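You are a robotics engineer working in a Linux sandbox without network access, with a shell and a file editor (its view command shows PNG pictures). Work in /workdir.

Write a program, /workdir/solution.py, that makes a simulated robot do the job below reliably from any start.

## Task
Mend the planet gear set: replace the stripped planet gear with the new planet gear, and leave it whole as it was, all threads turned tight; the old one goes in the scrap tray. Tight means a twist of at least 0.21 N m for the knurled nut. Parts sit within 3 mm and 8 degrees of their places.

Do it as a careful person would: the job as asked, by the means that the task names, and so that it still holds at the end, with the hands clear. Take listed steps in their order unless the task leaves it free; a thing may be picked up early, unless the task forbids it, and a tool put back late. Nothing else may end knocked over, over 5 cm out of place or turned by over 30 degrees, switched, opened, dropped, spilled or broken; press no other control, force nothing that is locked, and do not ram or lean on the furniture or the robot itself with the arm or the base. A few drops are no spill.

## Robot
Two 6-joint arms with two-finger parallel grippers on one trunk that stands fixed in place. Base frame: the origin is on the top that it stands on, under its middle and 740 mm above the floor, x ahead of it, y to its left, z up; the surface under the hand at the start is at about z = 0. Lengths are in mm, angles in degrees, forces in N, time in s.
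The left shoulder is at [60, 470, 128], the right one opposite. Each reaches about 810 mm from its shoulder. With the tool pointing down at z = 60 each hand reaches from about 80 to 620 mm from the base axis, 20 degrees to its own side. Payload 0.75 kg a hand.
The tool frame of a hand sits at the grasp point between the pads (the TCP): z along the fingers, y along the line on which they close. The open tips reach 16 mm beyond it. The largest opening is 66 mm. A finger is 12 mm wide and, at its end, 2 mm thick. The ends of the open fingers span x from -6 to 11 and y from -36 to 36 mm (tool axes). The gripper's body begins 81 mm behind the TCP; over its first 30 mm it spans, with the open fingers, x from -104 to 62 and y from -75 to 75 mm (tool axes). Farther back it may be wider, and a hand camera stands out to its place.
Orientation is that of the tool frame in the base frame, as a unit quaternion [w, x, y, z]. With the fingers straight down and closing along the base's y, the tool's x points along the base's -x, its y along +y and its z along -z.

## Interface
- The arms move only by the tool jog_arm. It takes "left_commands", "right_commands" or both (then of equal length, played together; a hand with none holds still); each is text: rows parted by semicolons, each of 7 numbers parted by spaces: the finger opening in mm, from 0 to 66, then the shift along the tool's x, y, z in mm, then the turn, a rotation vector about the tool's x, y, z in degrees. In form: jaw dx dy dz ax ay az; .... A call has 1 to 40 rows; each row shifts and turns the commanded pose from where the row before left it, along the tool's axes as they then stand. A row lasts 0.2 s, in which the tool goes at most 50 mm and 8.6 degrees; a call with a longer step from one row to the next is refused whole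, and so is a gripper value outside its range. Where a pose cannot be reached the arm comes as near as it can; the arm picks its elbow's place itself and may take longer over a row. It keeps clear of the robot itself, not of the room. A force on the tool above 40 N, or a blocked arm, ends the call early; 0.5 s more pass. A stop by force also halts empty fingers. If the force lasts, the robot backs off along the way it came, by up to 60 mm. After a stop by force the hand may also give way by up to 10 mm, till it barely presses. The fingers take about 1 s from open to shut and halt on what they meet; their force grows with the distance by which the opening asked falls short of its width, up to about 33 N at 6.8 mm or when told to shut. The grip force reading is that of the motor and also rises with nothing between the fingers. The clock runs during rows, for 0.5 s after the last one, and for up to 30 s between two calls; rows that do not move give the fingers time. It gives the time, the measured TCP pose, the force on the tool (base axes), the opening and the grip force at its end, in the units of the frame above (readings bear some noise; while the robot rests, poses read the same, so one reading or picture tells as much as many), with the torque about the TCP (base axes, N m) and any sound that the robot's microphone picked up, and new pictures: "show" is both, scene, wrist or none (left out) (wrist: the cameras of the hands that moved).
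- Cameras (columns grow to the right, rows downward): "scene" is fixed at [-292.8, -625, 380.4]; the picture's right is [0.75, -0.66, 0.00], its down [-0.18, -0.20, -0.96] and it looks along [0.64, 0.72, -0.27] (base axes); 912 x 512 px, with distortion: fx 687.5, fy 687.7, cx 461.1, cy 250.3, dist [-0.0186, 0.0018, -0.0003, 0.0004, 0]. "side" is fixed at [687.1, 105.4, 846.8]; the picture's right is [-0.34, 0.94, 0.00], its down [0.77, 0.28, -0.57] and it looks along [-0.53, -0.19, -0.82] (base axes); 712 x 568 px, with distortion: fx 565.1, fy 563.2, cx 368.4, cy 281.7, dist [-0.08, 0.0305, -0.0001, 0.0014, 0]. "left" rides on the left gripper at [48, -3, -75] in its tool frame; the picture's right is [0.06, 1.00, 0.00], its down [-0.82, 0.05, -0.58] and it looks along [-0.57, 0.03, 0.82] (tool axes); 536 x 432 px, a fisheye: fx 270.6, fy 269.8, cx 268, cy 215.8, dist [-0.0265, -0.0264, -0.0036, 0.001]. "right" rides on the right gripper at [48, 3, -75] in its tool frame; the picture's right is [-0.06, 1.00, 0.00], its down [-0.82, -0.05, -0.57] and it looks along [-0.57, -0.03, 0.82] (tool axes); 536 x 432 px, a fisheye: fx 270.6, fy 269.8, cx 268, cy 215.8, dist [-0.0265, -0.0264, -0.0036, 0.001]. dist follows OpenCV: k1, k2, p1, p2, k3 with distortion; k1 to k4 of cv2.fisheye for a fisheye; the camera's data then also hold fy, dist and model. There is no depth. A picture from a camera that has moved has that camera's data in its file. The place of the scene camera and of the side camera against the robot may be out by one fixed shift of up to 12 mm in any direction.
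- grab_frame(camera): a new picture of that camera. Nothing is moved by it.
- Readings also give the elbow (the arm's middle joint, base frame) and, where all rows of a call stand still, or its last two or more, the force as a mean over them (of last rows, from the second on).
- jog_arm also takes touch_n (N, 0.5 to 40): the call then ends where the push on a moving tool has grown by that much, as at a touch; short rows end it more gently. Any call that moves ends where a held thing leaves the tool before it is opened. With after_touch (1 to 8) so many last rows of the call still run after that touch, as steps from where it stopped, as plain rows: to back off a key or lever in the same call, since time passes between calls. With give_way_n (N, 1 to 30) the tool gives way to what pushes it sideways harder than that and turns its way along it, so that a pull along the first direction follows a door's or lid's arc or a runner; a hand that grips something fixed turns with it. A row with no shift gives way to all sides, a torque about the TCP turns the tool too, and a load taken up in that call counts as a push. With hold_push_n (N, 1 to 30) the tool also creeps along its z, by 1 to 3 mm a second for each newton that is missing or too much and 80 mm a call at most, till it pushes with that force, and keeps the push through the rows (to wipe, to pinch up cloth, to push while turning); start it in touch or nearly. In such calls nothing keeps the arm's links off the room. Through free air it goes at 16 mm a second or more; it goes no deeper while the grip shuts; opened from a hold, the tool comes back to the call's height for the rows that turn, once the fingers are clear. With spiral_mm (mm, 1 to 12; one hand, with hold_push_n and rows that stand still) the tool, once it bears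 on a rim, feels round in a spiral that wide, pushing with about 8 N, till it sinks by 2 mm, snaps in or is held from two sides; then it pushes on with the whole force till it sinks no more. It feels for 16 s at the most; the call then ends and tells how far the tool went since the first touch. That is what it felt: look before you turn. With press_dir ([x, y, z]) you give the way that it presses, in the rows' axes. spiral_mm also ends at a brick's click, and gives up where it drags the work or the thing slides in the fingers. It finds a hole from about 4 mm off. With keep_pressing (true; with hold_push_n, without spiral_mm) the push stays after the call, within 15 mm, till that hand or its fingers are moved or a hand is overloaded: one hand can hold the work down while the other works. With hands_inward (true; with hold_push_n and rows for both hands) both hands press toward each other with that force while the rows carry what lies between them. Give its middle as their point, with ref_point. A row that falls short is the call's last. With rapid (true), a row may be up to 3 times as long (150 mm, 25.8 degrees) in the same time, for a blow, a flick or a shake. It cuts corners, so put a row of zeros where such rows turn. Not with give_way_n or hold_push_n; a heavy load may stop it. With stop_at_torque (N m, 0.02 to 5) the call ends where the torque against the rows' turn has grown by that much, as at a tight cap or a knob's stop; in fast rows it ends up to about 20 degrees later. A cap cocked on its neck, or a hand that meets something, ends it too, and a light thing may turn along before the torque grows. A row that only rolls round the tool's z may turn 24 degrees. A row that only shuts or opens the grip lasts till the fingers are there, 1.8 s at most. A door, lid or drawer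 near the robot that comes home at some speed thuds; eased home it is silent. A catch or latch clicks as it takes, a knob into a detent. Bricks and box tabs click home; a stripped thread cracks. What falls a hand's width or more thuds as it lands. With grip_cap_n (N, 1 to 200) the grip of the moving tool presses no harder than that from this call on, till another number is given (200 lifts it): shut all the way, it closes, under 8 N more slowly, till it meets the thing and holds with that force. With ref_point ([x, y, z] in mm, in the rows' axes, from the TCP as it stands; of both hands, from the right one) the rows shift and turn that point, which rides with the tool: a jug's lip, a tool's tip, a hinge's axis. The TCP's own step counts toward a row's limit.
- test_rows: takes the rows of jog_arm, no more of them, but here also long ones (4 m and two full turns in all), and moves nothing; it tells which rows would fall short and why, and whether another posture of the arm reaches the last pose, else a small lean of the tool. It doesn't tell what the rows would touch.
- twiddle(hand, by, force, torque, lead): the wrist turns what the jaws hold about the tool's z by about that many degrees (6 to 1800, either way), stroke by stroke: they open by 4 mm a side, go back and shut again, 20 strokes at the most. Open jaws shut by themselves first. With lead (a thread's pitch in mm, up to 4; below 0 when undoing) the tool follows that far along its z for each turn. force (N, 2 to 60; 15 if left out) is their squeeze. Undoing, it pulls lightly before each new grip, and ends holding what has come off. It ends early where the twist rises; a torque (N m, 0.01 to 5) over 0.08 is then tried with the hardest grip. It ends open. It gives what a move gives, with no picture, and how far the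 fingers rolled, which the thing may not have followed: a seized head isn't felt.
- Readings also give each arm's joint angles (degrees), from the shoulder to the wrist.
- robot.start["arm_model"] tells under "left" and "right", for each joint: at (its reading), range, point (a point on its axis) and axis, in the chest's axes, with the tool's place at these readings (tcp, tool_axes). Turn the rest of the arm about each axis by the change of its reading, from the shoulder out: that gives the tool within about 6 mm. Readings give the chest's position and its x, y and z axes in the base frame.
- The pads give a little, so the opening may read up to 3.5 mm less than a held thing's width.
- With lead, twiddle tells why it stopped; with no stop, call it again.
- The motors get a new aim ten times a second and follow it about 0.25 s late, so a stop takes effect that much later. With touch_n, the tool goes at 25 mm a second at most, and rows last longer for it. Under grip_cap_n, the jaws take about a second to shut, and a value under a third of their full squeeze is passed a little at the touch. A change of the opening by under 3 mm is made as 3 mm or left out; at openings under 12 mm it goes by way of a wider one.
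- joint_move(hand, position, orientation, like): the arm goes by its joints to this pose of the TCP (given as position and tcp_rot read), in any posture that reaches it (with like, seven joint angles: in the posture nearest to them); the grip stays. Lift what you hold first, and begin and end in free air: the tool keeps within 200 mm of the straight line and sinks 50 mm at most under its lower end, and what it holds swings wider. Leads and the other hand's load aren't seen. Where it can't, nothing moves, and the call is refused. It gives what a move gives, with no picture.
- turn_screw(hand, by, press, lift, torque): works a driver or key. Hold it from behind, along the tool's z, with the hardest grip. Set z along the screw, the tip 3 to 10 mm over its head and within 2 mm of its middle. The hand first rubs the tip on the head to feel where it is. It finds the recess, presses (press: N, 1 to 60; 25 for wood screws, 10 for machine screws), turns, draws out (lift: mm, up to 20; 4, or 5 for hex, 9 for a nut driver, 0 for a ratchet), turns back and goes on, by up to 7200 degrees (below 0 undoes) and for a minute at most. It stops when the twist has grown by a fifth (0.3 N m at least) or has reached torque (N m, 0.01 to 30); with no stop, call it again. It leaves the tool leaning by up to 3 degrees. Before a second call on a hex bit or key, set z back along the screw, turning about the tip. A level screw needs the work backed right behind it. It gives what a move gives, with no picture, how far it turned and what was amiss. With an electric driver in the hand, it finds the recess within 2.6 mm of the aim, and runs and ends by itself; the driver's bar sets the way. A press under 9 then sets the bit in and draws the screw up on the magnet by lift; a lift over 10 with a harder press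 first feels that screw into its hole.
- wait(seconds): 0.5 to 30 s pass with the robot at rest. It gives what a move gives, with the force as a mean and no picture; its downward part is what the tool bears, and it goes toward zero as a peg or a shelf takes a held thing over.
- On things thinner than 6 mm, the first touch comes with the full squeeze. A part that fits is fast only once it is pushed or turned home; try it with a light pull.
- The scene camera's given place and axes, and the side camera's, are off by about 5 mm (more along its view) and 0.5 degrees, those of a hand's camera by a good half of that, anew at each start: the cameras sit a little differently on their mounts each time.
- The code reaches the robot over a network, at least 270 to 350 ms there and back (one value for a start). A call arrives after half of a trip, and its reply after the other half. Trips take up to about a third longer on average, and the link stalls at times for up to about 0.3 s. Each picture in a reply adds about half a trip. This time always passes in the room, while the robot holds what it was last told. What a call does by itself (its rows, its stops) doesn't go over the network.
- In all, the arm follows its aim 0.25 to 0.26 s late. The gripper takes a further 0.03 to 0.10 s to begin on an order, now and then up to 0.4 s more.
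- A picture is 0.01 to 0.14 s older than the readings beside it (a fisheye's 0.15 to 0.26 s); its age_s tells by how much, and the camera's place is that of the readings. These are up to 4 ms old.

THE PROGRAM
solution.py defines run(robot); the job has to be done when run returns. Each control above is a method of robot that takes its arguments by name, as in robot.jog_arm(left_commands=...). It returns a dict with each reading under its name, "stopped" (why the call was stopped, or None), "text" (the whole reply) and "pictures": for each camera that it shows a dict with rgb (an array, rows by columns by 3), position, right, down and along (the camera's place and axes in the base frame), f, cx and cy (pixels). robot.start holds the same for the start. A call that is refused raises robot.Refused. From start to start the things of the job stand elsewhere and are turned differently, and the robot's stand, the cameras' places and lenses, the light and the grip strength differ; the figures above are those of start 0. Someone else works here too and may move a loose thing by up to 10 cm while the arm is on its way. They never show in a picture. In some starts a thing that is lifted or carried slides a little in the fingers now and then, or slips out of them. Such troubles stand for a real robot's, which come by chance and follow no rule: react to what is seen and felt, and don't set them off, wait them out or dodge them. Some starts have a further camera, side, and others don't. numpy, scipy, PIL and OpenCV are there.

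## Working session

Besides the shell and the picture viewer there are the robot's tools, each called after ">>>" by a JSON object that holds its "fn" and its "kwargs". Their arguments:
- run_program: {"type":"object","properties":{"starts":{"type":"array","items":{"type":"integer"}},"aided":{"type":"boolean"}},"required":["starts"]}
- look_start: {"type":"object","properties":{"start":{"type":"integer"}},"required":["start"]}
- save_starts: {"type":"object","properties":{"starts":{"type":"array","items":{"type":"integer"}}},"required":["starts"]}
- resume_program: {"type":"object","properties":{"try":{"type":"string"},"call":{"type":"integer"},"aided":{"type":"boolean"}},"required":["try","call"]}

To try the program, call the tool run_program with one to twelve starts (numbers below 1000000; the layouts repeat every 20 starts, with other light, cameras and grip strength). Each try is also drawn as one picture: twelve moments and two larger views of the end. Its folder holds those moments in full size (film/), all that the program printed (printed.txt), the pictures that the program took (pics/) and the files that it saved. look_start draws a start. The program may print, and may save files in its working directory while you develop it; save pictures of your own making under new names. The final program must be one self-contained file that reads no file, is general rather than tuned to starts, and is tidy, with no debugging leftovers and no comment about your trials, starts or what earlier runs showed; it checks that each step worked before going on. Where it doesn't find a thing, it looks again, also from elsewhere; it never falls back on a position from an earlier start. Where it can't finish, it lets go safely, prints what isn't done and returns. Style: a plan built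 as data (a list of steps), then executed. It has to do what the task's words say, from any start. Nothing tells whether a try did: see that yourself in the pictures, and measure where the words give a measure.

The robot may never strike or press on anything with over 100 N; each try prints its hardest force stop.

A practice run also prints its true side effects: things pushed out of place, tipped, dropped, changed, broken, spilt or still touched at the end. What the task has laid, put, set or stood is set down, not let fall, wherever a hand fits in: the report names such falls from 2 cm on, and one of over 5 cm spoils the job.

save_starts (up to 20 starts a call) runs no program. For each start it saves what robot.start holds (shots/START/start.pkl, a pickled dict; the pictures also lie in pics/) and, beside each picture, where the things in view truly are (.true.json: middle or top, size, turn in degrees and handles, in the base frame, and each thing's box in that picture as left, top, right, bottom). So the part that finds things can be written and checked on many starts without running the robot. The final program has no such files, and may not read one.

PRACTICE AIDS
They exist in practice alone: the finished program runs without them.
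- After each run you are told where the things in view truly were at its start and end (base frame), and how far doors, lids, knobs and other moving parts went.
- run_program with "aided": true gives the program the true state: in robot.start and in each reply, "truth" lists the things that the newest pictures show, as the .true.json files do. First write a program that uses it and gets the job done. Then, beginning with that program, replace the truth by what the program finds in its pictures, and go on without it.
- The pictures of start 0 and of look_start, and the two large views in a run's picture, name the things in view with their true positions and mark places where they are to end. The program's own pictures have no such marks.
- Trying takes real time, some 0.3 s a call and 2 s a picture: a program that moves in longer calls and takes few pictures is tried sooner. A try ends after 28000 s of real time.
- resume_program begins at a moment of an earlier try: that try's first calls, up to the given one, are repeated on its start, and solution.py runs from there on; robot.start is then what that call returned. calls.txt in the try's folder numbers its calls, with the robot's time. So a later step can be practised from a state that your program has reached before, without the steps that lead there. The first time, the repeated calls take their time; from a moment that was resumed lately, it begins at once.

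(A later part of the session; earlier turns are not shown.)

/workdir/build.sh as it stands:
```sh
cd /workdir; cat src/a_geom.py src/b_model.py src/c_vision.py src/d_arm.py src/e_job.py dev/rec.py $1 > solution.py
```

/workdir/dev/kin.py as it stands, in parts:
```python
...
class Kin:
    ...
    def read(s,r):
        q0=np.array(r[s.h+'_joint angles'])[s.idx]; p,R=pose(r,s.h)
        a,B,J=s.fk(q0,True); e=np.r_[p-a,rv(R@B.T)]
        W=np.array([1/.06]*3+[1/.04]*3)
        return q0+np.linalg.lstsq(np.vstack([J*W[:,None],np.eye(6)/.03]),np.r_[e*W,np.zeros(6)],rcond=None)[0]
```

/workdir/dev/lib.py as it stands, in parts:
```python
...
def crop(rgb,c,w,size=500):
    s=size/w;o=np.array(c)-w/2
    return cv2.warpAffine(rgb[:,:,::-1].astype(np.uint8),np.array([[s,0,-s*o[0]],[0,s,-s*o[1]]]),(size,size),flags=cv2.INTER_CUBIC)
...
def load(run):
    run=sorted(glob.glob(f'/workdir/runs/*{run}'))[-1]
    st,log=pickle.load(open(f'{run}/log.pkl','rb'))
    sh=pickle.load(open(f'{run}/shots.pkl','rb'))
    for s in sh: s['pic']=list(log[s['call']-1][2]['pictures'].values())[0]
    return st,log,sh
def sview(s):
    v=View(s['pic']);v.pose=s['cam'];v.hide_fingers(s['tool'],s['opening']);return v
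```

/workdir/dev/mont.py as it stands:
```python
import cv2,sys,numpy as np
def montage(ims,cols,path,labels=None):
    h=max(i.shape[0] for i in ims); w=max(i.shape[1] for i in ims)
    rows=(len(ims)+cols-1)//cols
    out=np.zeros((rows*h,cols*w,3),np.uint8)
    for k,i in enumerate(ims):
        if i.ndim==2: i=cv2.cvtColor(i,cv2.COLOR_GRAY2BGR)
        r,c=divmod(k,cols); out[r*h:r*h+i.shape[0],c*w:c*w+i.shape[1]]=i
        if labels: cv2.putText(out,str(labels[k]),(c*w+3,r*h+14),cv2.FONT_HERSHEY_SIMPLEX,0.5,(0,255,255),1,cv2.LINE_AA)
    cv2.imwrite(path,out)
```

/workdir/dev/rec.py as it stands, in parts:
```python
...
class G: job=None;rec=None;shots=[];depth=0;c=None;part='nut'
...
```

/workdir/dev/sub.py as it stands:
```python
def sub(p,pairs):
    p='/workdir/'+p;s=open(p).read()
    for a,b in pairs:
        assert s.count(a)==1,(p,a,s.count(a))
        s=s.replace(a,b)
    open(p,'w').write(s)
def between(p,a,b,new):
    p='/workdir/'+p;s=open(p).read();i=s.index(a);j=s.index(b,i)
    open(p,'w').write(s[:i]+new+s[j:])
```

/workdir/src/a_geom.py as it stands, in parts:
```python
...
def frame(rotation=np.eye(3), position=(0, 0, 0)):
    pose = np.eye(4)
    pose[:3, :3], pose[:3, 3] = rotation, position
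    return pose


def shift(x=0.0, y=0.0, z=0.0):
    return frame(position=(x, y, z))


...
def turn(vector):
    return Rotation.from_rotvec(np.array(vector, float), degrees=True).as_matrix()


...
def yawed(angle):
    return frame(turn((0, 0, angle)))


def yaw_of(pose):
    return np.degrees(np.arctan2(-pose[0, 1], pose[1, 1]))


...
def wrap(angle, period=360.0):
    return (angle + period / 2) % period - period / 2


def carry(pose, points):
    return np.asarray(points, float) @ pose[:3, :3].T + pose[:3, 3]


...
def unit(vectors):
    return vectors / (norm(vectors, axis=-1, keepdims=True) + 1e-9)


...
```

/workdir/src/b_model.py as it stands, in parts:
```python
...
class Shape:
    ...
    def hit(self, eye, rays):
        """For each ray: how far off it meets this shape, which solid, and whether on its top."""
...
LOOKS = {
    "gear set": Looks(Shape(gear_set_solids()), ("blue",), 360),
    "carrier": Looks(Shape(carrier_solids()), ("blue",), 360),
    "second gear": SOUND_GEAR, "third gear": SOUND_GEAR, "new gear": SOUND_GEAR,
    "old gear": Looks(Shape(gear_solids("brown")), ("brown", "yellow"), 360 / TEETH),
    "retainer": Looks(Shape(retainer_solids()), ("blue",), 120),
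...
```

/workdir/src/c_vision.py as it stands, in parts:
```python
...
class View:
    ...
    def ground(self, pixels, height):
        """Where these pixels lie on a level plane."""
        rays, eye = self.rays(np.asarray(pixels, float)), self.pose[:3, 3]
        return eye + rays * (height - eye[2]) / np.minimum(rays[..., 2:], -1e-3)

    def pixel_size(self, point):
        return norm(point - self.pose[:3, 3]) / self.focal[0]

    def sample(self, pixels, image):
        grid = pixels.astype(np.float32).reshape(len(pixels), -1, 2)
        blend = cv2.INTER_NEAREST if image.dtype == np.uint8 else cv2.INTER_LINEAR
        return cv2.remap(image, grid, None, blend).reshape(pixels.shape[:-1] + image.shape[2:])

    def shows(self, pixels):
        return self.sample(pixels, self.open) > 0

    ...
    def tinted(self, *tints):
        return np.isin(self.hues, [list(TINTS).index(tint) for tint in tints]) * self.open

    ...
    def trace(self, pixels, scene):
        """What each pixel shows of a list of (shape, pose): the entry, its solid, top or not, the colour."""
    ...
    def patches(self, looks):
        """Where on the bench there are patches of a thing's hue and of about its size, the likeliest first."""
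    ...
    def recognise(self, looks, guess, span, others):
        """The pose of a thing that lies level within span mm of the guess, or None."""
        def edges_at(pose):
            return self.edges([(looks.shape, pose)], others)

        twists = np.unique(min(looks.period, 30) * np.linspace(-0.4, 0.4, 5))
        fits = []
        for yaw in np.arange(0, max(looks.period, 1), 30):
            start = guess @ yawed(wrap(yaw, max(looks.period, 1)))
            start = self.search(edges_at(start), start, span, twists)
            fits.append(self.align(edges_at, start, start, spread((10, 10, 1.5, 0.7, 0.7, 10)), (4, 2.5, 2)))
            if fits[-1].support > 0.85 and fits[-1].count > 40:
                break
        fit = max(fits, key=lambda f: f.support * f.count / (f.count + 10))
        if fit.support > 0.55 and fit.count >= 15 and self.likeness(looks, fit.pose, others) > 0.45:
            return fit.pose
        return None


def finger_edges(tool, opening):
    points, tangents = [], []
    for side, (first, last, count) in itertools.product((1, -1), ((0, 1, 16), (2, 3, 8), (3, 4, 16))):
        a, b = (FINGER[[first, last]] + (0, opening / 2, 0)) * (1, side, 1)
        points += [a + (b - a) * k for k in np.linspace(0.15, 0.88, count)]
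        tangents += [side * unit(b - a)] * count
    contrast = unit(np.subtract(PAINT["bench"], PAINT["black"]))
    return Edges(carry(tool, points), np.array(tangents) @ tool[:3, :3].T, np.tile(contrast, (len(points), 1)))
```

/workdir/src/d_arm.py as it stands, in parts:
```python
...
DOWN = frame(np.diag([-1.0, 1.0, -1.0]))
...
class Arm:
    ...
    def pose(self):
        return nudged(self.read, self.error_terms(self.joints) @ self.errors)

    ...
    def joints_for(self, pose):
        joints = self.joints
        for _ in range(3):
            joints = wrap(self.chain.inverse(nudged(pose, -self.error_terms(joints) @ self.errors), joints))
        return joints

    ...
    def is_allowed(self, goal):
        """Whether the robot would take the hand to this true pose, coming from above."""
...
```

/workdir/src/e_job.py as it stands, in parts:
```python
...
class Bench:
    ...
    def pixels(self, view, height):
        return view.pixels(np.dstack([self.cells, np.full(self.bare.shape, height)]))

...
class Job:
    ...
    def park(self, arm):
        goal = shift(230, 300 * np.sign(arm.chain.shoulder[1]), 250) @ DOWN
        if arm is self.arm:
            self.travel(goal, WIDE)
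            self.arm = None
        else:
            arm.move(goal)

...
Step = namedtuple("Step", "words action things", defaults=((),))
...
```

>>> {"fn": "run_program", "kwargs": {"starts": [0,1,4,5,7,12,13,14,16,17,19,3], "aided": true}}

```text
start 0: the program ran to its end; ended at 232 s after 99 calls; force stops 0; side effects: none; picture: runs/014_start0/film.png
truly, at the start (base frame, mm): planet gear middle [334.0, -80.0, 53.0], turned -90.0 degrees; planet gear middle [283.0, -51.0, 53.0], turned -90.0 degrees; planet gear middle [134.0, -170.0, 7.0], turned 123.0 degrees; gear retainer middle [308.0, -80.0, 67.0], turned -90.0 degrees; brass collar middle [300.0, -80.0, 78.0], turned -90.0 degrees; knurled nut middle [300.0, -80.0, 89.0], turned -90.0 degrees; stripped planet gear middle [283.0, -110.0, 53.0], turned -90.0 degrees; scrap scrap tray top [280.0, 150.0, 4.0], turned -90.0 degrees; planet carrier middle [300.0, -80.0, 55.0], turned -90.0 degrees; scrap tray middle [280.0, 150.0, 18.0], turned -90.0 degrees; leaflet middle [590.0, 0.0, 133.0], turned -82.0 degrees
truly, at the end (base frame, mm): planet gear middle [334.0, -80.0, 53.0], turned -90.0 degrees; planet gear middle [283.0, -51.0, 53.0], turned -90.0 degrees; planet gear middle [134.0, -170.0, 7.0], turned 123.0 degrees; gear retainer middle [308.0, -80.0, 67.0], turned -90.0 degrees; brass collar middle [300.0, -80.0, 79.0], turned -90.0 degrees; knurled nut middle [311.0, -164.0, 6.0], turned 154.0 degrees; stripped planet gear middle [283.0, -110.0, 53.0], turned -89.0 degrees; scrap scrap tray top [280.0, 150.0, 4.0], turned -90.0 degrees; planet carrier middle [300.0, -80.0, 55.0], turned -90.0 degrees; scrap tray middle [280.0, 150.0, 18.0], turned -90.0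 degrees; leaflet middle [590.0, 0.0, 133.0], turned -82.0 degrees
nut at 52 261 -> T[ 11. -84.   6.] y154 t180 f0 call 90
The gear set is mended.

start 1: the program ran to its end; ended at 270 s after 127 calls; force stops 0; side effects: none; picture: runs/014_start1/film.png
truly, at the start (base frame, mm): planet gear middle [334.0, -80.0, 53.0], turned -90.0 degrees; planet gear middle [283.0, -51.0, 53.0], turned -90.0 degrees; planet gear middle [118.0, -125.0, 7.0], turned 105.0 degrees; gear retainer middle [308.0, -80.0, 67.0], turned -90.0 degrees; brass collar middle [300.0, -80.0, 78.0], turned -90.0 degrees; knurled nut middle [300.0, -80.0, 89.0], turned -90.0 degrees; stripped planet gear middle [283.0, -110.0, 53.0], turned -90.0 degrees; scrap scrap tray top [280.0, 150.0, 4.0], turned -90.0 degrees; planet carrier middle [300.0, -80.0, 55.0], turned -90.0 degrees; leaflet middle [479.0, -208.0, 133.0], turned -92.0 degrees; scrap tray middle [280.0, 150.0, 18.0], turned -90.0 degrees
truly, at the end (base frame, mm): planet gear middle [334.0, -80.0, 53.0], turned -89.0 degrees; planet gear middle [283.0, -51.0, 53.0], turned -89.0 degrees; planet gear middle [118.0, -125.0, 7.0], turned 105.0 degrees; gear retainer middle [308.0, -80.0, 67.0], turned -89.0 degrees; brass collar middle [257.0, -89.0, 55.0], turned -126.0 degrees; knurled nut middle [303.0, -193.0, 6.0], turned -78.0 degrees; stripped planet gear middle [283.0, -110.0, 53.0], turned -89.0 degrees; scrap scrap tray top [280.0, 150.0, 4.0], turned -90.0 degrees; planet carrier middle [300.0, -80.0, 55.0], turned -89.0 degrees; leaflet middle [479.0, -208.0, 133.0], turned -92.0 degrees; scrap tray middle [280.0, 150.0, 18.0], turned -90.0 degrees
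collar at 34 221 -> T[-43.  -9.  55.] y-126 t90 f40 call 118
The gear set is mended.

start 4: the program ran to its end; ended at 319 s after 168 calls; force stops 0; side effects: pg spider is still touched; picture: runs/014_start4/film.png
truly, at the start (base frame, mm): planet gear middle [384.0, -30.0, 53.0], turned -90.0 degrees; planet gear middle [333.0, -1.0, 53.0], turned -90.0 degrees; planet gear middle [356.0, -227.0, 7.0], turned 71.0 degrees; gear retainer middle [358.0, -30.0, 67.0], turned -90.0 degrees; brass collar middle [350.0, -30.0, 78.0], turned -90.0 degrees; knurled nut middle [350.0, -30.0, 89.0], turned -90.0 degrees; stripped planet gear middle [333.0, -60.0, 53.0], turned -90.0 degrees; scrap scrap tray top [330.0, 200.0, 4.0], turned -90.0 degrees; scrap tray middle [330.0, 200.0, 18.0], turned -90.0 degrees; planet carrier middle [350.0, -30.0, 55.0], turned -90.0 degrees; leaflet middle [586.0, -61.0, 133.0], turned -93.0 degrees
truly, at the end (base frame, mm): planet gear middle [384.0, -31.0, 53.0], turned -90.0 degrees; planet gear middle [333.0, -1.0, 53.0], turned -90.0 degrees; planet gear middle [356.0, -227.0, 7.0], turned 71.0 degrees; gear retainer middle [216.0, 23.0, 15.0], turned -90.0 degrees; brass collar middle [241.0, -69.0, 5.0], turned -73.0 degrees; knurled nut middle [349.0, -144.0, 6.0], turned -81.0 degrees; stripped planet gear middle [333.0, -60.0, 53.0], turned -90.0 degrees; scrap scrap tray top [330.0, 200.0, 4.0], turned -90.0 degrees; planet carrier middle [350.0, -30.0, 55.0], turned -90.0 degrees; scrap tray middle [330.0, 200.0, 18.0], turned -90.0 degrees; leaflet middle [586.0, -61.0, 133.0], turned -93.0 degrees
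Trouble when trying to drop: a place is out of the arm's reach
Trouble when trying to drop: a place is out of the arm's reach
Not done: drop.

start 5: the program ran to its end; ended at 506 s after 222 calls; force stops 0; side effects: pg gear worn was dropped, not set down; stripped planet gear was let fall 9 cm into its place; picture: runs/014_start5/film.png
truly, at the start (base frame, mm): planet gear middle [184.0, 20.0, 53.0], turned -90.0 degrees; planet gear middle [133.0, 49.0, 53.0], turned -90.0 degrees; planet gear middle [215.0, -110.0, 7.0], turned -74.0 degrees; gear retainer middle [159.0, 20.0, 67.0], turned -90.0 degrees; brass collar middle [150.0, 20.0, 78.0], turned -90.0 degrees; knurled nut middle [150.0, 20.0, 89.0], turned -90.0 degrees; stripped planet gear middle [133.0, -9.0, 53.0], turned -90.0 degrees; scrap scrap tray top [130.0, 250.0, 4.0], turned -90.0 degrees; leaflet middle [443.0, 71.0, 133.0], turned -100.0 degrees; planet carrier middle [150.0, 20.0, 55.0], turned -90.0 degrees; scrap tray middle [130.0, 250.0, 18.0], turned -90.0 degrees
truly, at the end (base frame, mm): planet gear middle [184.0, 20.0, 53.0], turned -90.0 degrees; planet gear middle [133.0, 50.0, 53.0], turned -90.0 degrees; planet gear middle [217.0, -113.0, 7.0], turned -74.0 degrees; gear retainer middle [281.0, 127.0, 7.0], turned -90.0 degrees; brass collar middle [259.0, -47.0, 5.0], turned -106.0 degrees; knurled nut middle [134.0, -94.0, 6.0], turned 58.0 degrees; stripped planet gear middle [70.0, 15.0, 7.0], turned -170.0 degrees; scrap scrap tray top [130.0, 250.0, 4.0], turned -90.0 degrees; planet carrier middle [150.0, 20.0, 55.0], turned -90.0 degrees; scrap tray middle [130.0, 250.0, 18.0], turned -90.0 degrees; leaflet middle [443.0,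 71.0, 133.0], turned -100.0 degrees
old gear at 10 339 -> T[  20. -104.    7.] y-55 t0 f0 call 184
old gear at 17 156 -> T[-80.  -5.   7.] y-170 t180 f0 call 208
The gear set is mended.

start 7: the program ran to its end; ended at 399 s after 182 calls; force stops 0; side effects: none; picture: runs/014_start7/film.png
truly, at the start (base frame, mm): planet gear middle [334.0, -80.0, 53.0], turned -90.0 degrees; planet gear middle [283.0, -51.0, 53.0], turned -90.0 degrees; planet gear middle [106.0, -149.0, 7.0], turned 81.0 degrees; gear retainer middle [308.0, -80.0, 67.0], turned -90.0 degrees; brass collar middle [300.0, -80.0, 78.0], turned -90.0 degrees; knurled nut middle [300.0, -80.0, 89.0], turned -90.0 degrees; stripped planet gear middle [283.0, -109.0, 53.0], turned -90.0 degrees; scrap scrap tray top [280.0, 150.0, 4.0], turned -90.0 degrees; planet carrier middle [300.0, -80.0, 55.0], turned -90.0 degrees; scrap tray middle [280.0, 150.0, 18.0], turned -90.0 degrees; leaflet middle [562.0, -6.0, 133.0], turned -105.0 degrees
truly, at the end (base frame, mm): planet gear middle [334.0, -80.0, 53.0], turned -88.0 degrees; planet gear middle [283.0, -51.0, 53.0], turned -90.0 degrees; planet gear middle [106.0, -149.0, 7.0], turned 81.0 degrees; gear retainer middle [308.0, -80.0, 67.0], turned -90.0 degrees; brass collar middle [355.0, -14.0, 11.0], turned 154.0 degrees; knurled nut middle [299.0, -194.0, 6.0], turned -78.0 degrees; stripped planet gear middle [283.0, -110.0, 53.0], turned -90.0 degrees; scrap scrap tray top [280.0, 150.0, 4.0], turned -90.0 degrees; planet carrier middle [300.0, -80.0, 55.0], turned -90.0 degrees; leaflet middle [562.0, -6.0, 133.0], turned -105.0 degrees; scrap tray middle [280.0, 150.0, 18.0], turned -90.0 degrees
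collar at 52 26 -> T[ 70. 142.   5.] y146 t0 f0 call 120
Trouble when trying to drop: a place is out of the arm's reach
collar at 52 26 -> T[55. 66. 11.] y154 t90 f-1 call 173
Not done: drop.

start 12: the program ran to its end; ended at 243 s after 102 calls; force stops 0; side effects: none; picture: runs/014_start12/film.png
truly, at the start (base frame, mm): planet gear middle [284.0, -130.0, 53.0], turned -90.0 degrees; planet gear middle [233.0, -101.0, 53.0], turned -90.0 degrees; planet gear middle [377.0, -55.0, 7.0], turned -69.0 degrees; gear retainer middle [258.0, -130.0, 67.0], turned -90.0 degrees; brass collar middle [250.0, -130.0, 78.0], turned -90.0 degrees; knurled nut middle [250.0, -130.0, 89.0], turned -90.0 degrees; stripped planet gear middle [233.0, -159.0, 53.0], turned -90.0 degrees; scrap scrap tray top [230.0, 100.0, 4.0], turned -90.0 degrees; scrap tray middle [230.0, 100.0, 18.0], turned -90.0 degrees; planet carrier middle [250.0, -130.0, 55.0], turned -90.0 degrees; leaflet middle [554.0, -80.0, 133.0], turned -83.0 degrees
truly, at the end (base frame, mm): planet gear middle [284.0, -130.0, 53.0], turned -90.0 degrees; planet gear middle [233.0, -101.0, 53.0], turned -88.0 degrees; planet gear middle [377.0, -55.0, 7.0], turned -69.0 degrees; gear retainer middle [258.0, -130.0, 67.0], turned -90.0 degrees; brass collar middle [250.0, -131.0, 79.0], turned -90.0 degrees; knurled nut middle [122.0, -143.0, 6.0], turned -58.0 degrees; stripped planet gear middle [233.0, -160.0, 53.0], turned -90.0 degrees; scrap scrap tray top [230.0, 100.0, 4.0], turned -90.0 degrees; planet carrier middle [250.0, -130.0, 55.0], turned -90.0 degrees; scrap tray middle [230.0, 100.0, 18.0], turned -90.0 degrees; leaflet middle [554.0, -80.0, 133.0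], turned -83.0 degrees
nut at 37 143 -> T[-128.  -13.    6.] y-58 t180 f0 call 93
The gear set is mended.

start 13: the program ran to its end; ended at 272 s after 128 calls; force stops 0; side effects: none; picture: runs/014_start13/film.png
truly, at the start (base frame, mm): planet gear middle [234.0, -30.0, 53.0], turned -90.0 degrees; planet gear middle [183.0, -1.0, 53.0], turned -90.0 degrees; planet gear middle [266.0, -191.0, 7.0], turned -92.0 degrees; gear retainer middle [208.0, -30.0, 67.0], turned -90.0 degrees; brass collar middle [200.0, -30.0, 78.0], turned -90.0 degrees; knurled nut middle [200.0, -30.0, 89.0], turned -90.0 degrees; stripped planet gear middle [183.0, -59.0, 53.0], turned -90.0 degrees; scrap scrap tray top [180.0, 200.0, 4.0], turned -90.0 degrees; leaflet middle [467.0, -111.0, 133.0], turned -86.0 degrees; planet carrier middle [200.0, -30.0, 55.0], turned -90.0 degrees; scrap tray middle [180.0, 200.0, 18.0], turned -90.0 degrees
truly, at the end (base frame, mm): 
collar at 36 18 -> T[ 34.  10. 108.] y-92 t0 f103 call 119
The gear set is mended.

start 14: the program ran to its end; ended at 427 s after 167 calls; force stops 0; side effects: none; picture: runs/014_start14/film.png
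truly, at the start (base frame, mm): planet gear middle [334.0, 20.0, 53.0], turned -90.0 degrees; planet gear middle [283.0, 49.0, 53.0], turned -90.0 degrees; planet gear middle [241.0, -248.0, 7.0], turned -58.0 degrees; gear retainer middle [309.0, 20.0, 67.0], turned -90.0 degrees; brass collar middle [300.0, 20.0, 78.0], turned -90.0 degrees; knurled nut middle [300.0, 20.0, 89.0], turned -90.0 degrees; stripped planet gear middle [283.0, -10.0, 53.0], turned -90.0 degrees; scrap scrap tray top [280.0, 250.0, 4.0], turned -90.0 degrees; planet carrier middle [300.0, 20.0, 55.0], turned -90.0 degrees; scrap tray middle [280.0, 250.0, 18.0], turned -90.0 degrees; leaflet middle [548.0, 7.0, 133.0], turned -89.0 degrees
truly, at the end (base frame, mm): planet gear middle [334.0, 20.0, 53.0], turned -90.0 degrees; planet gear middle [283.0, 50.0, 53.0], turned -90.0 degrees; planet gear middle [241.0, -248.0, 7.0], turned -58.0 degrees; gear retainer middle [308.0, 20.0, 67.0], turned -90.0 degrees; brass collar middle [300.0, 21.0, 79.0], turned -90.0 degrees; knurled nut middle [59.0, 37.0, 15.0], turned -177.0 degrees; stripped planet gear middle [283.0, -9.0, 53.0], turned -90.0 degrees; scrap scrap tray top [280.0, 250.0, 4.0], turned -90.0 degrees; scrap tray middle [280.0, 250.0, 18.0], turned -90.0 degrees; planet carrier middle [300.0, 20.0, 55.0], turned -90.0 degrees; leaflet middle [548.0, 7.0, 133.0], turned -89.0 degrees
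nut at 48 168 -> T[-241.   17.   15.] y-177 t90 f-4 call 91
Trouble when trying to drop: the arm cannot get there
Trouble when trying to drop: the nut is not where it seems to be
Not done: drop.

start 16: the program ran to its end; ended at 348 s after 161 calls; force stops 0; side effects: none; picture: runs/014_start16/film.png
truly, at the start (base frame, mm): planet gear middle [234.0, 20.0, 53.0], turned -90.0 degrees; planet gear middle [183.0, 49.0, 53.0], turned -90.0 degrees; planet gear middle [227.0, 129.0, 7.0], turned 64.0 degrees; gear retainer middle [209.0, 20.0, 67.0], turned -90.0 degrees; brass collar middle [200.0, 20.0, 78.0], turned -90.0 degrees; knurled nut middle [200.0, 20.0, 89.0], turned -90.0 degrees; stripped planet gear middle [183.0, -9.0, 53.0], turned -90.0 degrees; scrap scrap tray top [180.0, 250.0, 4.0], turned -90.0 degrees; leaflet middle [451.0, -34.0, 133.0], turned -90.0 degrees; planet carrier middle [200.0, 20.0, 55.0], turned -90.0 degrees; scrap tray middle [180.0, 250.0, 18.0], turned -90.0 degrees
truly, at the end (base frame, mm): planet gear middle [234.0, 19.0, 53.0], turned -90.0 degrees; planet gear middle [183.0, 49.0, 53.0], turned -89.0 degrees; planet gear middle [227.0, 129.0, 7.0], turned 64.0 degrees; gear retainer middle [256.0, 69.0, 21.0], turned -62.0 degrees; brass collar middle [106.0, 113.0, 5.0], turned -95.0 degrees; knurled nut middle [199.0, -95.0, 6.0], turned -80.0 degrees; stripped planet gear middle [183.0, -10.0, 53.0], turned -90.0 degrees; scrap scrap tray top [180.0, 250.0, 4.0], turned -90.0 degrees; planet carrier middle [200.0, 20.0, 55.0], turned -90.0 degrees; leaflet middle [451.0, -34.0, 133.0], turned -90.0 degrees; scrap tray middle [180.0, 250.0, 18.0], turned -90.0 degrees
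retainer at 17 138 -> T[56. 49. 21.] y-62 t58 f-24 call 152
The gear set is mended.

start 17: the program ran to its end; ended at 375 s after 199 calls; force stops 0; side effects: pg gear worn is still touched; picture: runs/014_start17/film.png
truly, at the start (base frame, mm): planet gear middle [334.0, 20.0, 53.0], turned -90.0 degrees; planet gear middle [283.0, 49.0, 53.0], turned -90.0 degrees; planet gear middle [122.0, -219.0, 7.0], turned 176.0 degrees; gear retainer middle [309.0, 20.0, 67.0], turned -90.0 degrees; brass collar middle [300.0, 20.0, 78.0], turned -90.0 degrees; knurled nut middle [300.0, 20.0, 89.0], turned -90.0 degrees; stripped planet gear middle [283.0, -10.0, 53.0], turned -90.0 degrees; scrap scrap tray top [280.0, 250.0, 4.0], turned -90.0 degrees; planet carrier middle [300.0, 20.0, 55.0], turned -90.0 degrees; leaflet middle [540.0, 34.0, 133.0], turned -109.0 degrees; scrap tray middle [280.0, 250.0, 18.0], turned -90.0 degrees
truly, at the end (base frame, mm): planet gear middle [334.0, 20.0, 53.0], turned -90.0 degrees; planet gear middle [283.0, 49.0, 53.0], turned -90.0 degrees; planet gear middle [122.0, -219.0, 7.0], turned 176.0 degrees; gear retainer middle [168.0, -46.0, 7.0], turned -89.0 degrees; brass collar middle [282.0, -93.0, 5.0], turned -89.0 degrees; knurled nut middle [187.0, 61.0, 6.0], turned -18.0 degrees; stripped planet gear middle [210.0, -119.0, 16.0], turned -90.0 degrees; scrap scrap tray top [280.0, 250.0, 4.0], turned -90.0 degrees; planet carrier middle [300.0, 20.0, 55.0], turned -90.0 degrees; scrap tray middle [280.0, 250.0, 18.0], turned -90.0 degrees; leaflet middle [540.0, 34.0, 133.0], turned -109.0 degrees
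Trouble when trying to drop: a place is out of the arm's reach
Trouble when trying to drop: a place is out of the arm's reach
Not done: drop.

start 19: the program ran to its end; ended at 463 s after 196 calls; force stops 0; side effects: none; picture: runs/014_start19/film.png
truly, at the start (base frame, mm): planet gear middle [184.0, -80.0, 53.0], turned -90.0 degrees; planet gear middle [133.0, -51.0, 53.0], turned -90.0 degrees; planet gear middle [277.0, -253.0, 7.0], turned 21.0 degrees; gear retainer middle [158.0, -80.0, 67.0], turned -90.0 degrees; brass collar middle [150.0, -80.0, 78.0], turned -90.0 degrees; knurled nut middle [150.0, -80.0, 89.0], turned -90.0 degrees; stripped planet gear middle [133.0, -109.0, 53.0], turned -90.0 degrees; scrap scrap tray top [130.0, 150.0, 4.0], turned -90.0 degrees; leaflet middle [443.0, -140.0, 133.0], turned -85.0 degrees; planet carrier middle [150.0, -80.0, 55.0], turned -90.0 degrees
truly, at the end (base frame, mm): planet gear middle [184.0, -80.0, 53.0], turned -90.0 degrees; planet gear middle [133.0, -51.0, 53.0], turned -90.0 degrees; planet gear middle [277.0, -253.0, 7.0], turned 21.0 degrees; gear retainer middle [158.0, -80.0, 67.0], turned -90.0 degrees; brass collar middle [184.0, 67.0, 11.0], turned -179.0 degrees; knurled nut middle [149.0, -195.0, 6.0], turned -83.0 degrees; stripped planet gear middle [133.0, -110.0, 53.0], turned -90.0 degrees; scrap scrap tray top [130.0, 151.0, 4.0], turned -90.0 degrees; scrap tray middle [130.0, 151.0, 18.0], turned -90.0 degrees; planet carrier middle [150.0, -80.0, 55.0], turned -90.0 degrees; leaflet middle [443.0, -140.0, 133.0], turned -85.0 degrees
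collar at 53 162 -> T[-91.  14.   5.] y155 t0 f0 call 123
collar at 64 91 -> T[  3. 127.   5.] y-169 t0 f0 call 153
collar at 65 59 -> T[ 34. 147.  11.] y-179 t141 f0 call 187
The gear set is mended.

start 3: the program ran to its end; ended at 291 s after 131 calls; force stops 0; side effects: none; picture: runs/014_start3/film.png
truly, at the start (base frame, mm): planet gear middle [184.0, -30.0, 53.0], turned -90.0 degrees; planet gear middle [133.0, -1.0, 53.0], turned -90.0 degrees; planet gear middle [255.0, -15.0, 7.0], turned 180.0 degrees; gear retainer middle [158.0, -30.0, 67.0], turned -90.0 degrees; brass collar middle [150.0, -30.0, 78.0], turned -90.0 degrees; knurled nut middle [150.0, -30.0, 89.0], turned -90.0 degrees; stripped planet gear middle [133.0, -59.0, 53.0], turned -90.0 degrees; scrap scrap tray top [130.0, 200.0, 4.0], turned -90.0 degrees; leaflet middle [447.0, 52.0, 133.0], turned -80.0 degrees; planet carrier middle [150.0, -30.0, 55.0], turned -90.0 degrees; scrap tray middle [130.0, 200.0, 18.0], turned -90.0 degrees
truly, at the end (base frame, mm): planet gear middle [184.0, -30.0, 53.0], turned -90.0 degrees; planet gear middle [133.0, -1.0, 53.0], turned -90.0 degrees; planet gear middle [255.0, -15.0, 7.0], turned 180.0 degrees; gear retainer middle [158.0, -30.0, 67.0], turned -90.0 degrees; brass collar middle [74.0, 22.0, 11.0], turned 35.0 degrees; knurled nut middle [150.0, -145.0, 6.0], turned -84.0 degrees; stripped planet gear middle [133.0, -60.0, 53.0], turned -90.0 degrees; scrap scrap tray top [130.0, 200.0, 4.0], turned -90.0 degrees; planet carrier middle [150.0, -30.0, 55.0], turned -90.0 degrees; scrap tray middle [130.0, 200.0, 18.0], turned -90.0 degrees; leaflet middle [447.0, 52.0, 133.0], turned -80.0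 degrees
collar at 43 192 -> T[-76.  52.  11.] y35 t90 f-1 call 117
The gear set is mended.
```

```bash
cd /workdir && cat > dev/vdrop.py <<'E'
exec(open('/workdir/dev/lib.py').read())
TN={'nut':'knurled nut','collar':'brass collar','retainer':'gear retainer','old gear':'stripped planet gear'}
ims=[];lab=[];SET=[]
for run,name in (('014_start1','collar'),('014_start7','collar'),('014_start19','collar'),('014_start3','collar'),('014_start14','nut'),('014_start16','retainer'),('014_start0','nut'),('014_start5','old gear')):
    st,log,sh=load(run)
    T=[t for l in log for t in l[2].get('truth') or [] if t['name']==TN[name]][-1]
    last=max(i for i,s in enumerate(sh) if s['load']==name)
    got=[]
    for s in sh[last+1:]:
        v=sview(s);p=v.pixels(np.array([T['centre']]))
        if v.shows(p)[0]: got.append((v.pixel_size(np.array(T['centre'])),v,p[0],s));SET.append((run,name,T,s))
    got.sort(key=lambda g:g[0])
    for ps,v,p,s in (got[:2]+got[-1:]+got)[:3]:
        ims.append(crop(v.rgb,p,LOOKS[name].shape.radius*4/ps,200));lab.append(f"{run[9:]} {name} {ps:.2f}")
pickle.dump(SET,open('/workdir/dev/dropset.pkl','wb'))
montage(ims,6,'/workdir/v/a.png',lab)
E
python dev/vdrop.py
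```

```text
(no output)
```

View /workdir/v/a.png

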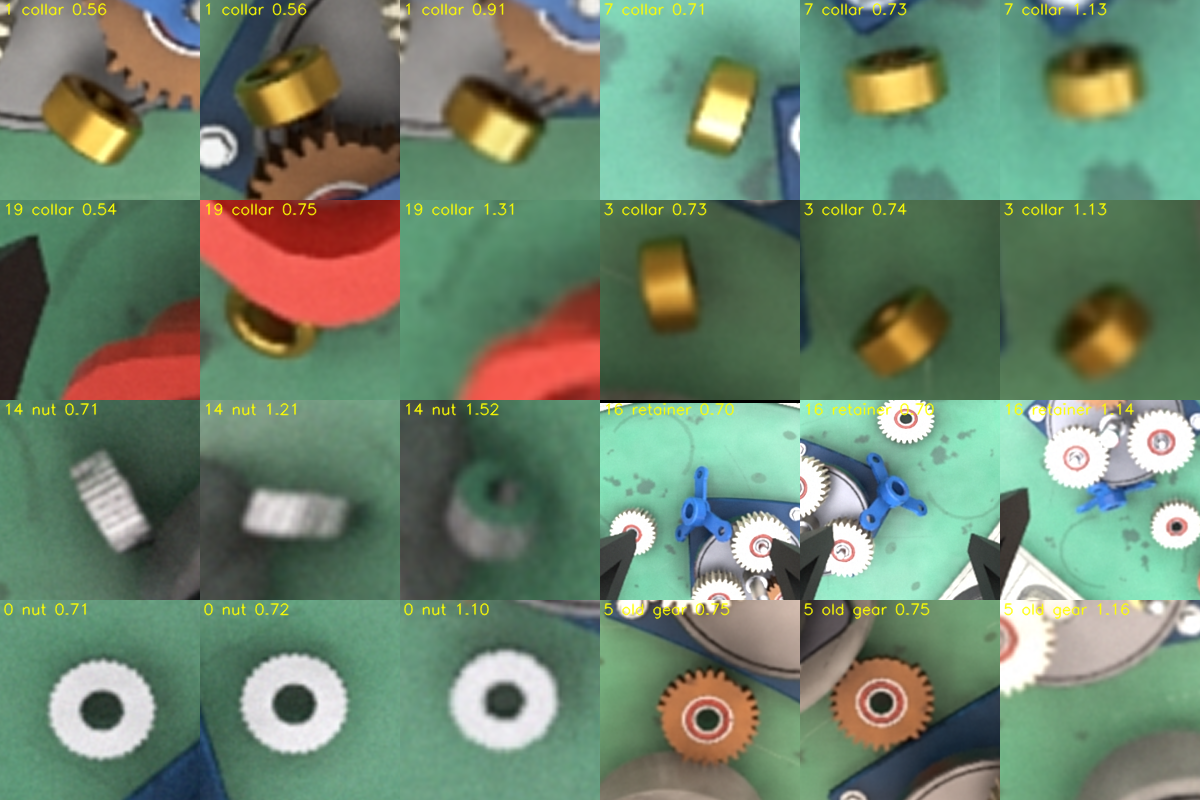

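```bash
cd /workdir && cat > dev/x_probe.py <<'E'

def experiment(j):
    print(j.robot.start['arm_model']['left']['range'])
    for a in j.arms: j.park(a)
    for a in j.arms[:1]:
      for b in (-45,0,45,80):
        for pitch in (0,30,-30,40,-40):
            out=[]
            for z in (20,52):
              last=None;why=''
              for d in range(150,50,-10):
                g=yawed(b)@shift(d,0,z)@yawed(0 if pitch>=0 else 180)@DOWN@frame(turn((0,pitch,0)))
                try:
                    q=a.joints_for(g);ok=a.is_allowed(g);txt=G.rec.log[-1][2]['text']
                except Trouble as e: ok=False;txt=str(e)
                if 'every row' not in txt: why=txt[:110].replace('\n',' ');break
                last=d
              out.append(last)
            print(a.hand,b,pitch,out,(-g[:3,2]).round(1),q.round(),why if "robot's body" not in txt else '')
PLAN=[Step('probe',experiment)]
ATTEMPTS=1
E
sh build.sh dev/x_probe.py
```

```text
(no output)
```

>>> {"fn": "run_program", "kwargs": {"starts": [0], "aided": true}}

```text
start 0: the program ran to its end; ended at 94 s after 274 calls; force stops 0; side effects: none; picture: runs/015_start0/film.png
truly, at the start (base frame, mm): planet gear middle [334.0, -80.0, 53.0], turned -90.0 degrees; planet gear middle [283.0, -51.0, 53.0], turned -90.0 degrees; planet gear middle [134.0, -170.0, 7.0], turned 123.0 degrees; gear retainer middle [308.0, -80.0, 67.0], turned -90.0 degrees; brass collar middle [300.0, -80.0, 78.0], turned -90.0 degrees; knurled nut middle [300.0, -80.0, 89.0], turned -90.0 degrees; stripped planet gear middle [283.0, -110.0, 53.0], turned -90.0 degrees; scrap scrap tray top [280.0, 150.0, 4.0], turned -90.0 degrees; planet carrier middle [300.0, -80.0, 55.0], turned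 -90.0 degrees; scrap tray middle [280.0, 150.0, 18.0], turned -90.0 degrees; leaflet middle [590.0, 0.0, 133.0], turned -82.0 degrees
truly, at the end (base frame, mm): planet gear middle [334.0, -80.0, 53.0], turned -90.0 degrees; planet gear middle [283.0, -51.0, 53.0], turned -90.0 degrees; planet gear middle [134.0, -170.0, 7.0], turned 123.0 degrees; gear retainer middle [308.0, -80.0, 67.0], turned -90.0 degrees; brass collar middle [300.0, -80.0, 78.0], turned -90.0 degrees; knurled nut middle [300.0, -80.0, 89.0], turned -90.0 degrees; stripped planet gear middle [283.0, -110.0, 53.0], turned -90.0 degrees; scrap scrap tray top [280.0, 150.0, 4.0], turned -90.0 degrees; scrap tray middle [280.0, 150.0, 18.0], turned -90.0 degrees; planet carrier middle [300.0, -80.0, 55.0], turned -90.0 degrees
[[-175.0, 175.0], [-104.0, 70.0], [0.0, 0.0], [2.0, 178.0], [-175.0, 175.0], [-105.0, 126.0], [-175.0, 175.0]]
left -45 0 [90, 80] [-0. -0.  1.] [91. 38. 67.  0. 75. 46.] 
left -45 30 [None, None] [ 0.4 -0.4  0.9] [91. 38. 67.  0. 75. 46.] a place is out of the arm's reach
left -45 -30 [None, None] [ 0.4 -0.4  0.9] [91. 38. 67.  0. 75. 46.] a place is out of the arm's reach
left -45 40 [None, None] [ 0.5 -0.5  0.8] [91. 38. 67.  0. 75. 46.] a place is out of the arm's reach
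left -45 -40 [None, None] [ 0.5 -0.5  0.8] [91. 38. 67.  0. 75. 46.] a place is out of the arm's reach
left 0 0 [80, 70] [-0. -0.  1.] [90. 28. 84.  0. 68. 90.] 
left 0 30 [60, 60] [ 0.5 -0.   0.9] [78. 32. 83. 31. 74. 67.] 
left 0 -30 [60, 60] [ 0.5 -0.   0.9] [  78.   32.   83.   31.   74. -113.] 
left 0 40 [60, 60] [ 0.6 -0.   0.8] [75. 35. 82. 39. 79. 61.] 
left 0 -40 [60, 60] [ 0.6 -0.   0.8] [  75.   35.   82.   39.   79. -119.] 
left 45 0 [90, 70] [-0. -0.  1.] [ 92.  21.  97.   0.  63. 137.] 
left 45 30 [60, 60] [0.4 0.4 0.9] [ 82.  13. 115.  39.  40.  99.] 
left 45 -30 [60, 60] [0.4 0.4 0.9] [ 82.  13. 115.  38.  40. -81.] 
left 45 40 [60, 60] [0.5 0.5 0.8] [ 78.  13. 120.  59.  39.  78.] 
left 45 -40 [60, 60] [0.5 0.5 0.8] [  78.   13.  120.   59.   39. -102.] 
left 80 0 [110, 110] [-0. -0.  1.] [ 97.  12. 110.   0.  58. 177.] left hand would fall short: row 5 (row 5: joint 6 at its end (1 is at the shoulder); short by 168.0 mm and 22.
left 80 30 [60, 60] [0.1 0.5 0.9] [ 96.   5. 125.   6.  19. 171.] 
left 80 -30 [60, 60] [0.1 0.5 0.9] [ 96.   5. 125.   6.  19.  -9.] 
left 80 40 [None, None] [0.1 0.6 0.8] [ 93. -11. 150.  84.   4.  91.] left hand would fall short: row 5 (row 5: the arm can't take that pose from this posture; short by 6.0 mm and 
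left 80 -40 [None, None] [0.1 0.6 0.8] [ 93. -11. 150.  82.   4. -87.] left hand would fall short: row 5 (row 5: the arm can't take that pose from this posture; short by 6.0 mm and 
The gear set is mended.
```

```bash
cd /workdir && grep -h "## test_rows" runs/01[2-4]*/trace.txt | sed 's/^[0-9 ]*//; s/[0-9.]\+ mm/N mm/g; s/[0-9.]\+ deg/N deg/g' | cut -c1-260 | sort | uniq -c | sort -rn | head; python - <<'E'
import pickle
st,log=pickle.load(open('/workdir/runs/015_start0/log.pkl','rb'))
print([l[2] for l in log if l[0]=='test_rows'][0])
E
grep -h "spot \(nut\|collar\|new gear\|old gear\|retainer\) False" runs/013*/trace.txt | awk '{print $3}' | sort | uniq -c; grep -c "spot .* False" runs/013*/trace.txt | tr '\n' ' '
```

```text
      2 ## test_rows ["right hand would fall short: row 5 (row 5: the arm would meet the robot's body; short by N mm and N degrees; no clear posture reaches the last pose from here; it does with the tool turned by [-9.0, 12.0, -1.0] degrees about the base axes)"]
      1 ## test_rows ["right hand would fall short: row 5 (row 5: the arm would meet the robot's body; short by N mm and N degrees; no clear posture reaches the last pose from here; it does with the tool turned by [24.0, -18.0, 2.0] degrees about the base axes)"]
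      1 ## test_rows ["right hand would fall short: row 5 (row 5: the arm would meet the robot's body; short by N mm and N degrees; no clear posture reaches the last pose from here; it does with the tool turned by [-2.0, 15.0, 0.0] degrees about the base axes)"]
{'stopped': None, 'text': 'every row is in reach', 'every row is in reach': '', 'truth': [{'name': 'planet gear', 'centre': [334.0, -80.0, 53.0], 'size': [44.0, 44.0, 14.0], 'yaw': -90.0, 'tilt': 0, 'foot_top_z': [46.0, 60.0]}, {'name': 'planet gear', 'centre': [283.0, -51.0, 53.0], 'size': [44.0, 44.0, 14.0], 'yaw': -90.0, 'tilt': 0, 'foot_top_z': [46.0, 60.0]}, {'name': 'planet gear', 'centre': [134.0, -170.0, 7.0], 'size': [44.0, 44.0, 14.0], 'yaw': 123.0, 'tilt': 0, 'foot_top_z': [0.0, 14.0]}, {'name': 'gear retainer', 'centre': [308.0, -80.0, 67.0], 'size': [75.0, 67.0, 13.0], 'yaw': -90.0, 'tilt': 0, 'foot_top_z': [61.0, 74.0]}, {'name': 'brass collar', 'centre': [300.0, -80.0, 78.0], 'size': [21.0, 21.0, 10.0], 'yaw': -90.0, 'tilt': 0, 'foot_top_z': [73.0, 83.0]}, {'name': 'knurled nut', 'centre': [300.0, -80.0, 89.0], 'size': [30.0, 30.0, 11.0], 'yaw': -90.0, 'tilt': 0, 'foot_top_z': [83.0, 94.0]}, {'name': 'stripped planet gear', 'centre': [283.0, -110.0, 53.0], 'size': [44.0, 44.0, 14.0], 'yaw': -90.0, 'tilt': 0, 'foot_top_z': [46.0, 60.0]}, {'name': 'scrap scrap tray', 'top': [280.0, 150.0, 4.0], 'size': [130.0, 100.0], 'yaw': -90.0}, {'name': 'scrap tray', 'centre': [280.0, 150.0, 18.0], 'size': [150.0, 120.0, 35.0], 'yaw': -90.0, 'tilt': 0, 'foot_top_z': [0.0, 35.0]}, {'name': 'planet carrier', 'centre': [300.0, -80.0, 55.0], 'size': [100.0, 100.0, 82.0], 'yaw': -90.0, 'tilt': 0, 'foot_top_z': [14.0, 97.0]}], 'pictures': {}}
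      1 collar
     12 new
     71 old
    165 retainer
runs/013_start40/trace.txt:2 runs/013_start41/trace.txt:6 runs/013_start42/trace.txt:4 runs/013_start46/trace.txt:78 runs/013_start48/trace.txt:4 runs/013_start49/trace.txt:169 runs/013_start50/trace.txt:6 runs/013_start53/trace.txt:2 runs/013_start54/trace.txt:2 runs/013_start55/trace.txt:3 runs/013_start57/trace.txt:6 runs/013_start58/trace.txt:2 
```

```bash
cd /workdir && python - <<'E'
exec(open('dev/sub.py').read())
sub('src/a_geom.py',[('''def yaw_of(pose):''','''def pitched(angle):
    return frame(turn((0, angle, 0)))


def yaw_of(pose):''')])
sub('src/c_vision.py',[('''            return fit.pose
        return None

''','''            return fit.pose
        return None

    def upended(self, looks, guess, others):
        """The pose of a round part that stands on its rim about where it would show if it lay at the guess, or None."""
        shape = looks.shape
        middle = self.ground(self.pixels(guess[:3, 3] + (0, 0, 0.8 * shape.height)), shape.radius)
        ticks = shape.radius * np.linspace(-1.6, 1.6, 40)
        pixels = self.pixels(middle + [(x, y, 0) for x in ticks for y in ticks if np.hypot(x, y) < ticks[-1]])
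        free = self.shows(pixels) & (self.trace(pixels, others)[0] < 0)
        hued, green = (self.sample(pixels, self.tinted(*tints)) for tints in (looks.tints, ["green"]))
        votes, rays = 1.0 * hued - 2.0 * green, self.rays(pixels)
        if free.mean() < 0.7 or green.mean() < 0.4:
            return None

        def match(pose):
            reach, _, face = shape.hit(carry(inv(pose), self.pose[:3, 3]), rays @ pose[:3, :3])
            inside = np.isfinite(reach)
            seen, meant = (values[free & ~(inside & (face == 1))] for values in (votes, inside))
            return unit(seen - seen.mean()) @ unit(meant - meant.mean())

        on_rim, best = pitched(90) @ shift(z=-shape.height / 2), shift(*middle)
        for scale in 0.7 ** np.arange(9):
            best = max((best @ shift(x * shape.radius / 3, y * shape.radius / 3) @ yawed(60 * yaw)
                        for x, y, yaw in itertools.product((0, -scale, scale), repeat=3)),
                       key=lambda place: match(place @ on_rim))
        self.match = match(best @ on_rim)  # DEV
        return best @ on_rim if match(best @ on_rim) > 0.7 else None

''')])
E
cat > dev/tup.py <<'E'
exec(open('/workdir/dev/lib.py').read())
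SET=pickle.load(open('/workdir/dev/dropset.pkl','rb'))
for run,name,T,s in SET:
    v=sview(s);L=LOOKS[name];others=[(LOOKS[n].shape,p) for n,p in s['poses'].items() if n!=name]
    out=[];t0=time.time()
    for x,y in v.patches(L):
        v.match=None
        f=v.recognise(L,shift(x,y),10+.6*L.shape.radius,others)
        if f is not None: out.append(f"FLAT{(f[:2,3]-T['centre'][:2]).round()}")
        if name=='retainer': continue
        p=v.upended(L,shift(x,y),others)
        if p is not None: out.append(f"UP{(carry(p,(0,0,L.shape.height/2))-T['centre'])[:2].round(1)} y{wrap(yaw_of(p),180):.0f} m{v.match:.2f}")
        elif v.match: out.append(f"no d{norm(np.subtract((x,y),T['centre'][:2])):.0f} m{v.match:.2f}")
    print(run[9:],name,'t',T['tilt'],f"px{v.pixel_size(np.array(T['centre'])):.2f}",out)
E
python dev/tup.py
```

```text
1 collar t 90 px0.90 []
1 collar t 90 px0.91 []
1 collar t 90 px0.91 []
1 collar t 90 px0.56 []
1 collar t 90 px0.56 []
1 collar t 90 px0.56 ['FLAT[-23.  -0.]']
7 collar t 90 px0.84 ['FLAT[-149.   23.]', 'no d152 m0.66']
7 collar t 90 px1.13 ['FLAT[-2. -4.]', 'UP[-1.2 -5.1] y60 m0.90']
7 collar t 90 px1.10 ['UP[-2.  -4.8] y65 m0.88']
7 collar t 90 px1.06 ['UP[-2.  -4.3] y68 m0.88']
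7 collar t 90 px0.74 ['UP[-1.5 -4.9] y68 m0.91']
7 collar t 90 px0.73 ['FLAT[-2. -5.]', 'UP[-1.9 -4.7] y64 m0.92']
7 collar t 90 px0.71 ['UP[-2.9 -4.4] y63 m0.90']
19 collar t 141 px1.30 ['no d188 m0.55']
19 collar t 141 px1.22 ['no d189 m0.48']
19 collar t 141 px1.31 ['no d188 m0.53']
19 collar t 141 px1.19 ['no d42 m0.66']
19 collar t 141 px1.09 ['FLAT[-32. -25.]', 'no d42 m0.56']
19 collar t 141 px1.11 ['FLAT[-34. -27.]', 'no d42 m0.52']
19 collar t 141 px1.19 ['no d42 m0.64']
19 collar t 141 px1.11 ['no d42 m0.52']
19 collar t 141 px1.13 ['FLAT[-34. -27.]', 'no d42 m0.51']
19 collar t 141 px0.54 ['FLAT[-33. -25.]', 'UP[-33.4 -27.3] y84 m0.77']
19 collar t 141 px1.18 []
19 collar t 141 px1.13 []
19 collar t 141 px1.11 []
19 collar t 141 px0.75 []
19 collar t 141 px0.76 ['FLAT[-1. -4.]']
19 collar t 141 px0.76 ['FLAT[-3. -6.]']
3 collar t 90 px1.13 ['UP[0.1 7.1] y-51 m0.90']
3 collar t 90 px1.11 ['UP[0.5 8. ] y-56 m0.91']
3 collar t 90 px1.07 ['UP[-0.   7.2] y-52 m0.87']
3 collar t 90 px0.74 ['UP[1.3 7.5] y-57 m0.91']
3 collar t 90 px0.74 ['UP[0.2 7.2] y-57 m0.93']
3 collar t 90 px0.73 ['UP[-0.1  7.2] y-49 m0.89']
14 nut t 90 px1.22 []
14 nut t 90 px1.24 []
14 nut t 90 px1.38 []
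14 nut t 90 px0.71 ['UP[-1.9 -2.9] y-86 m0.74']
14 nut t 90 px1.22 []
14 nut t 90 px1.24 []
14 nut t 90 px1.36 []
14 nut t 90 px1.31 ['UP[ 46.2 281.1] y-47 m0.73']
14 nut t 90 px1.52 []
14 nut t 90 px1.28 ['no d259 m0.64', 'UP[ 30.6 271.1] y-42 m0.93']
14 nut t 90 px1.51 []
14 nut t 90 px1.28 ['no d260 m0.63', 'UP[ 30.4 271.1] y-38 m0.91']
14 nut t 90 px1.51 []
14 nut t 90 px1.27 ['no d257 m0.59', 'FLAT[205. -62.]', 'UP[-9.5  8.1] y42 m1.00']
14 nut t 90 px1.21 []
14 nut t 90 px1.22 []
14 nut t 90 px1.35 []
16 retainer t 58 px1.08 ['FLAT[-60.  -7.]']
16 retainer t 58 px1.14 []
16 retainer t 58 px1.05 []
16 retainer t 58 px0.70 []
16 retainer t 58 px0.70 ['FLAT[-46. -16.]']
16 retainer t 58 px0.70 []
0 nut t 180 px1.06 ['FLAT[1. 2.]', 'no d2 m0.62']
0 nut t 180 px1.06 ['FLAT[0. 2.]', 'no d2 m0.56']
0 nut t 180 px1.10 ['FLAT[0. 2.]', 'no d2 m0.67']
0 nut t 180 px0.72 ['FLAT[0. 2.]', 'no d2 m0.58']
0 nut t 180 px0.71 ['FLAT[1. 2.]', 'no d2 m0.65']
0 nut t 180 px0.72 ['FLAT[1. 2.]', 'no d2 m0.64']
5 old gear t 180 px1.09 ['UP[ 91.2 -97.1] y-86 m0.82']
5 old gear t 180 px1.08 ['FLAT[  95. -105.]', 'no d139 m0.59', 'no d200 m0.37']
5 old gear t 180 px1.16 ['FLAT[  95. -105.]', 'no d140 m0.67']
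5 old gear t 180 px1.09 ['UP[ 91.6 -97.7] y-79 m0.81']
5 old gear t 180 px1.09 ['FLAT[  95. -105.]', 'no d139 m0.61']
5 old gear t 180 px1.11 ['FLAT[-5. -6.]', 'no d185 m0.41', 'no d198 m0.33']
5 old gear t 180 px1.15 ['FLAT[-5. -6.]']
5 old gear t 180 px1.09 ['FLAT[-5. -6.]', 'no d197 m0.26', 'no d184 m0.26']
5 old gear t 180 px0.75 ['FLAT[-5. -6.]', 'no d189 m0.33']
5 old gear t 180 px0.76 ['FLAT[-5. -6.]', 'no d191 m0.38']
5 old gear t 180 px0.75 ['FLAT[-5. -6.]']
```

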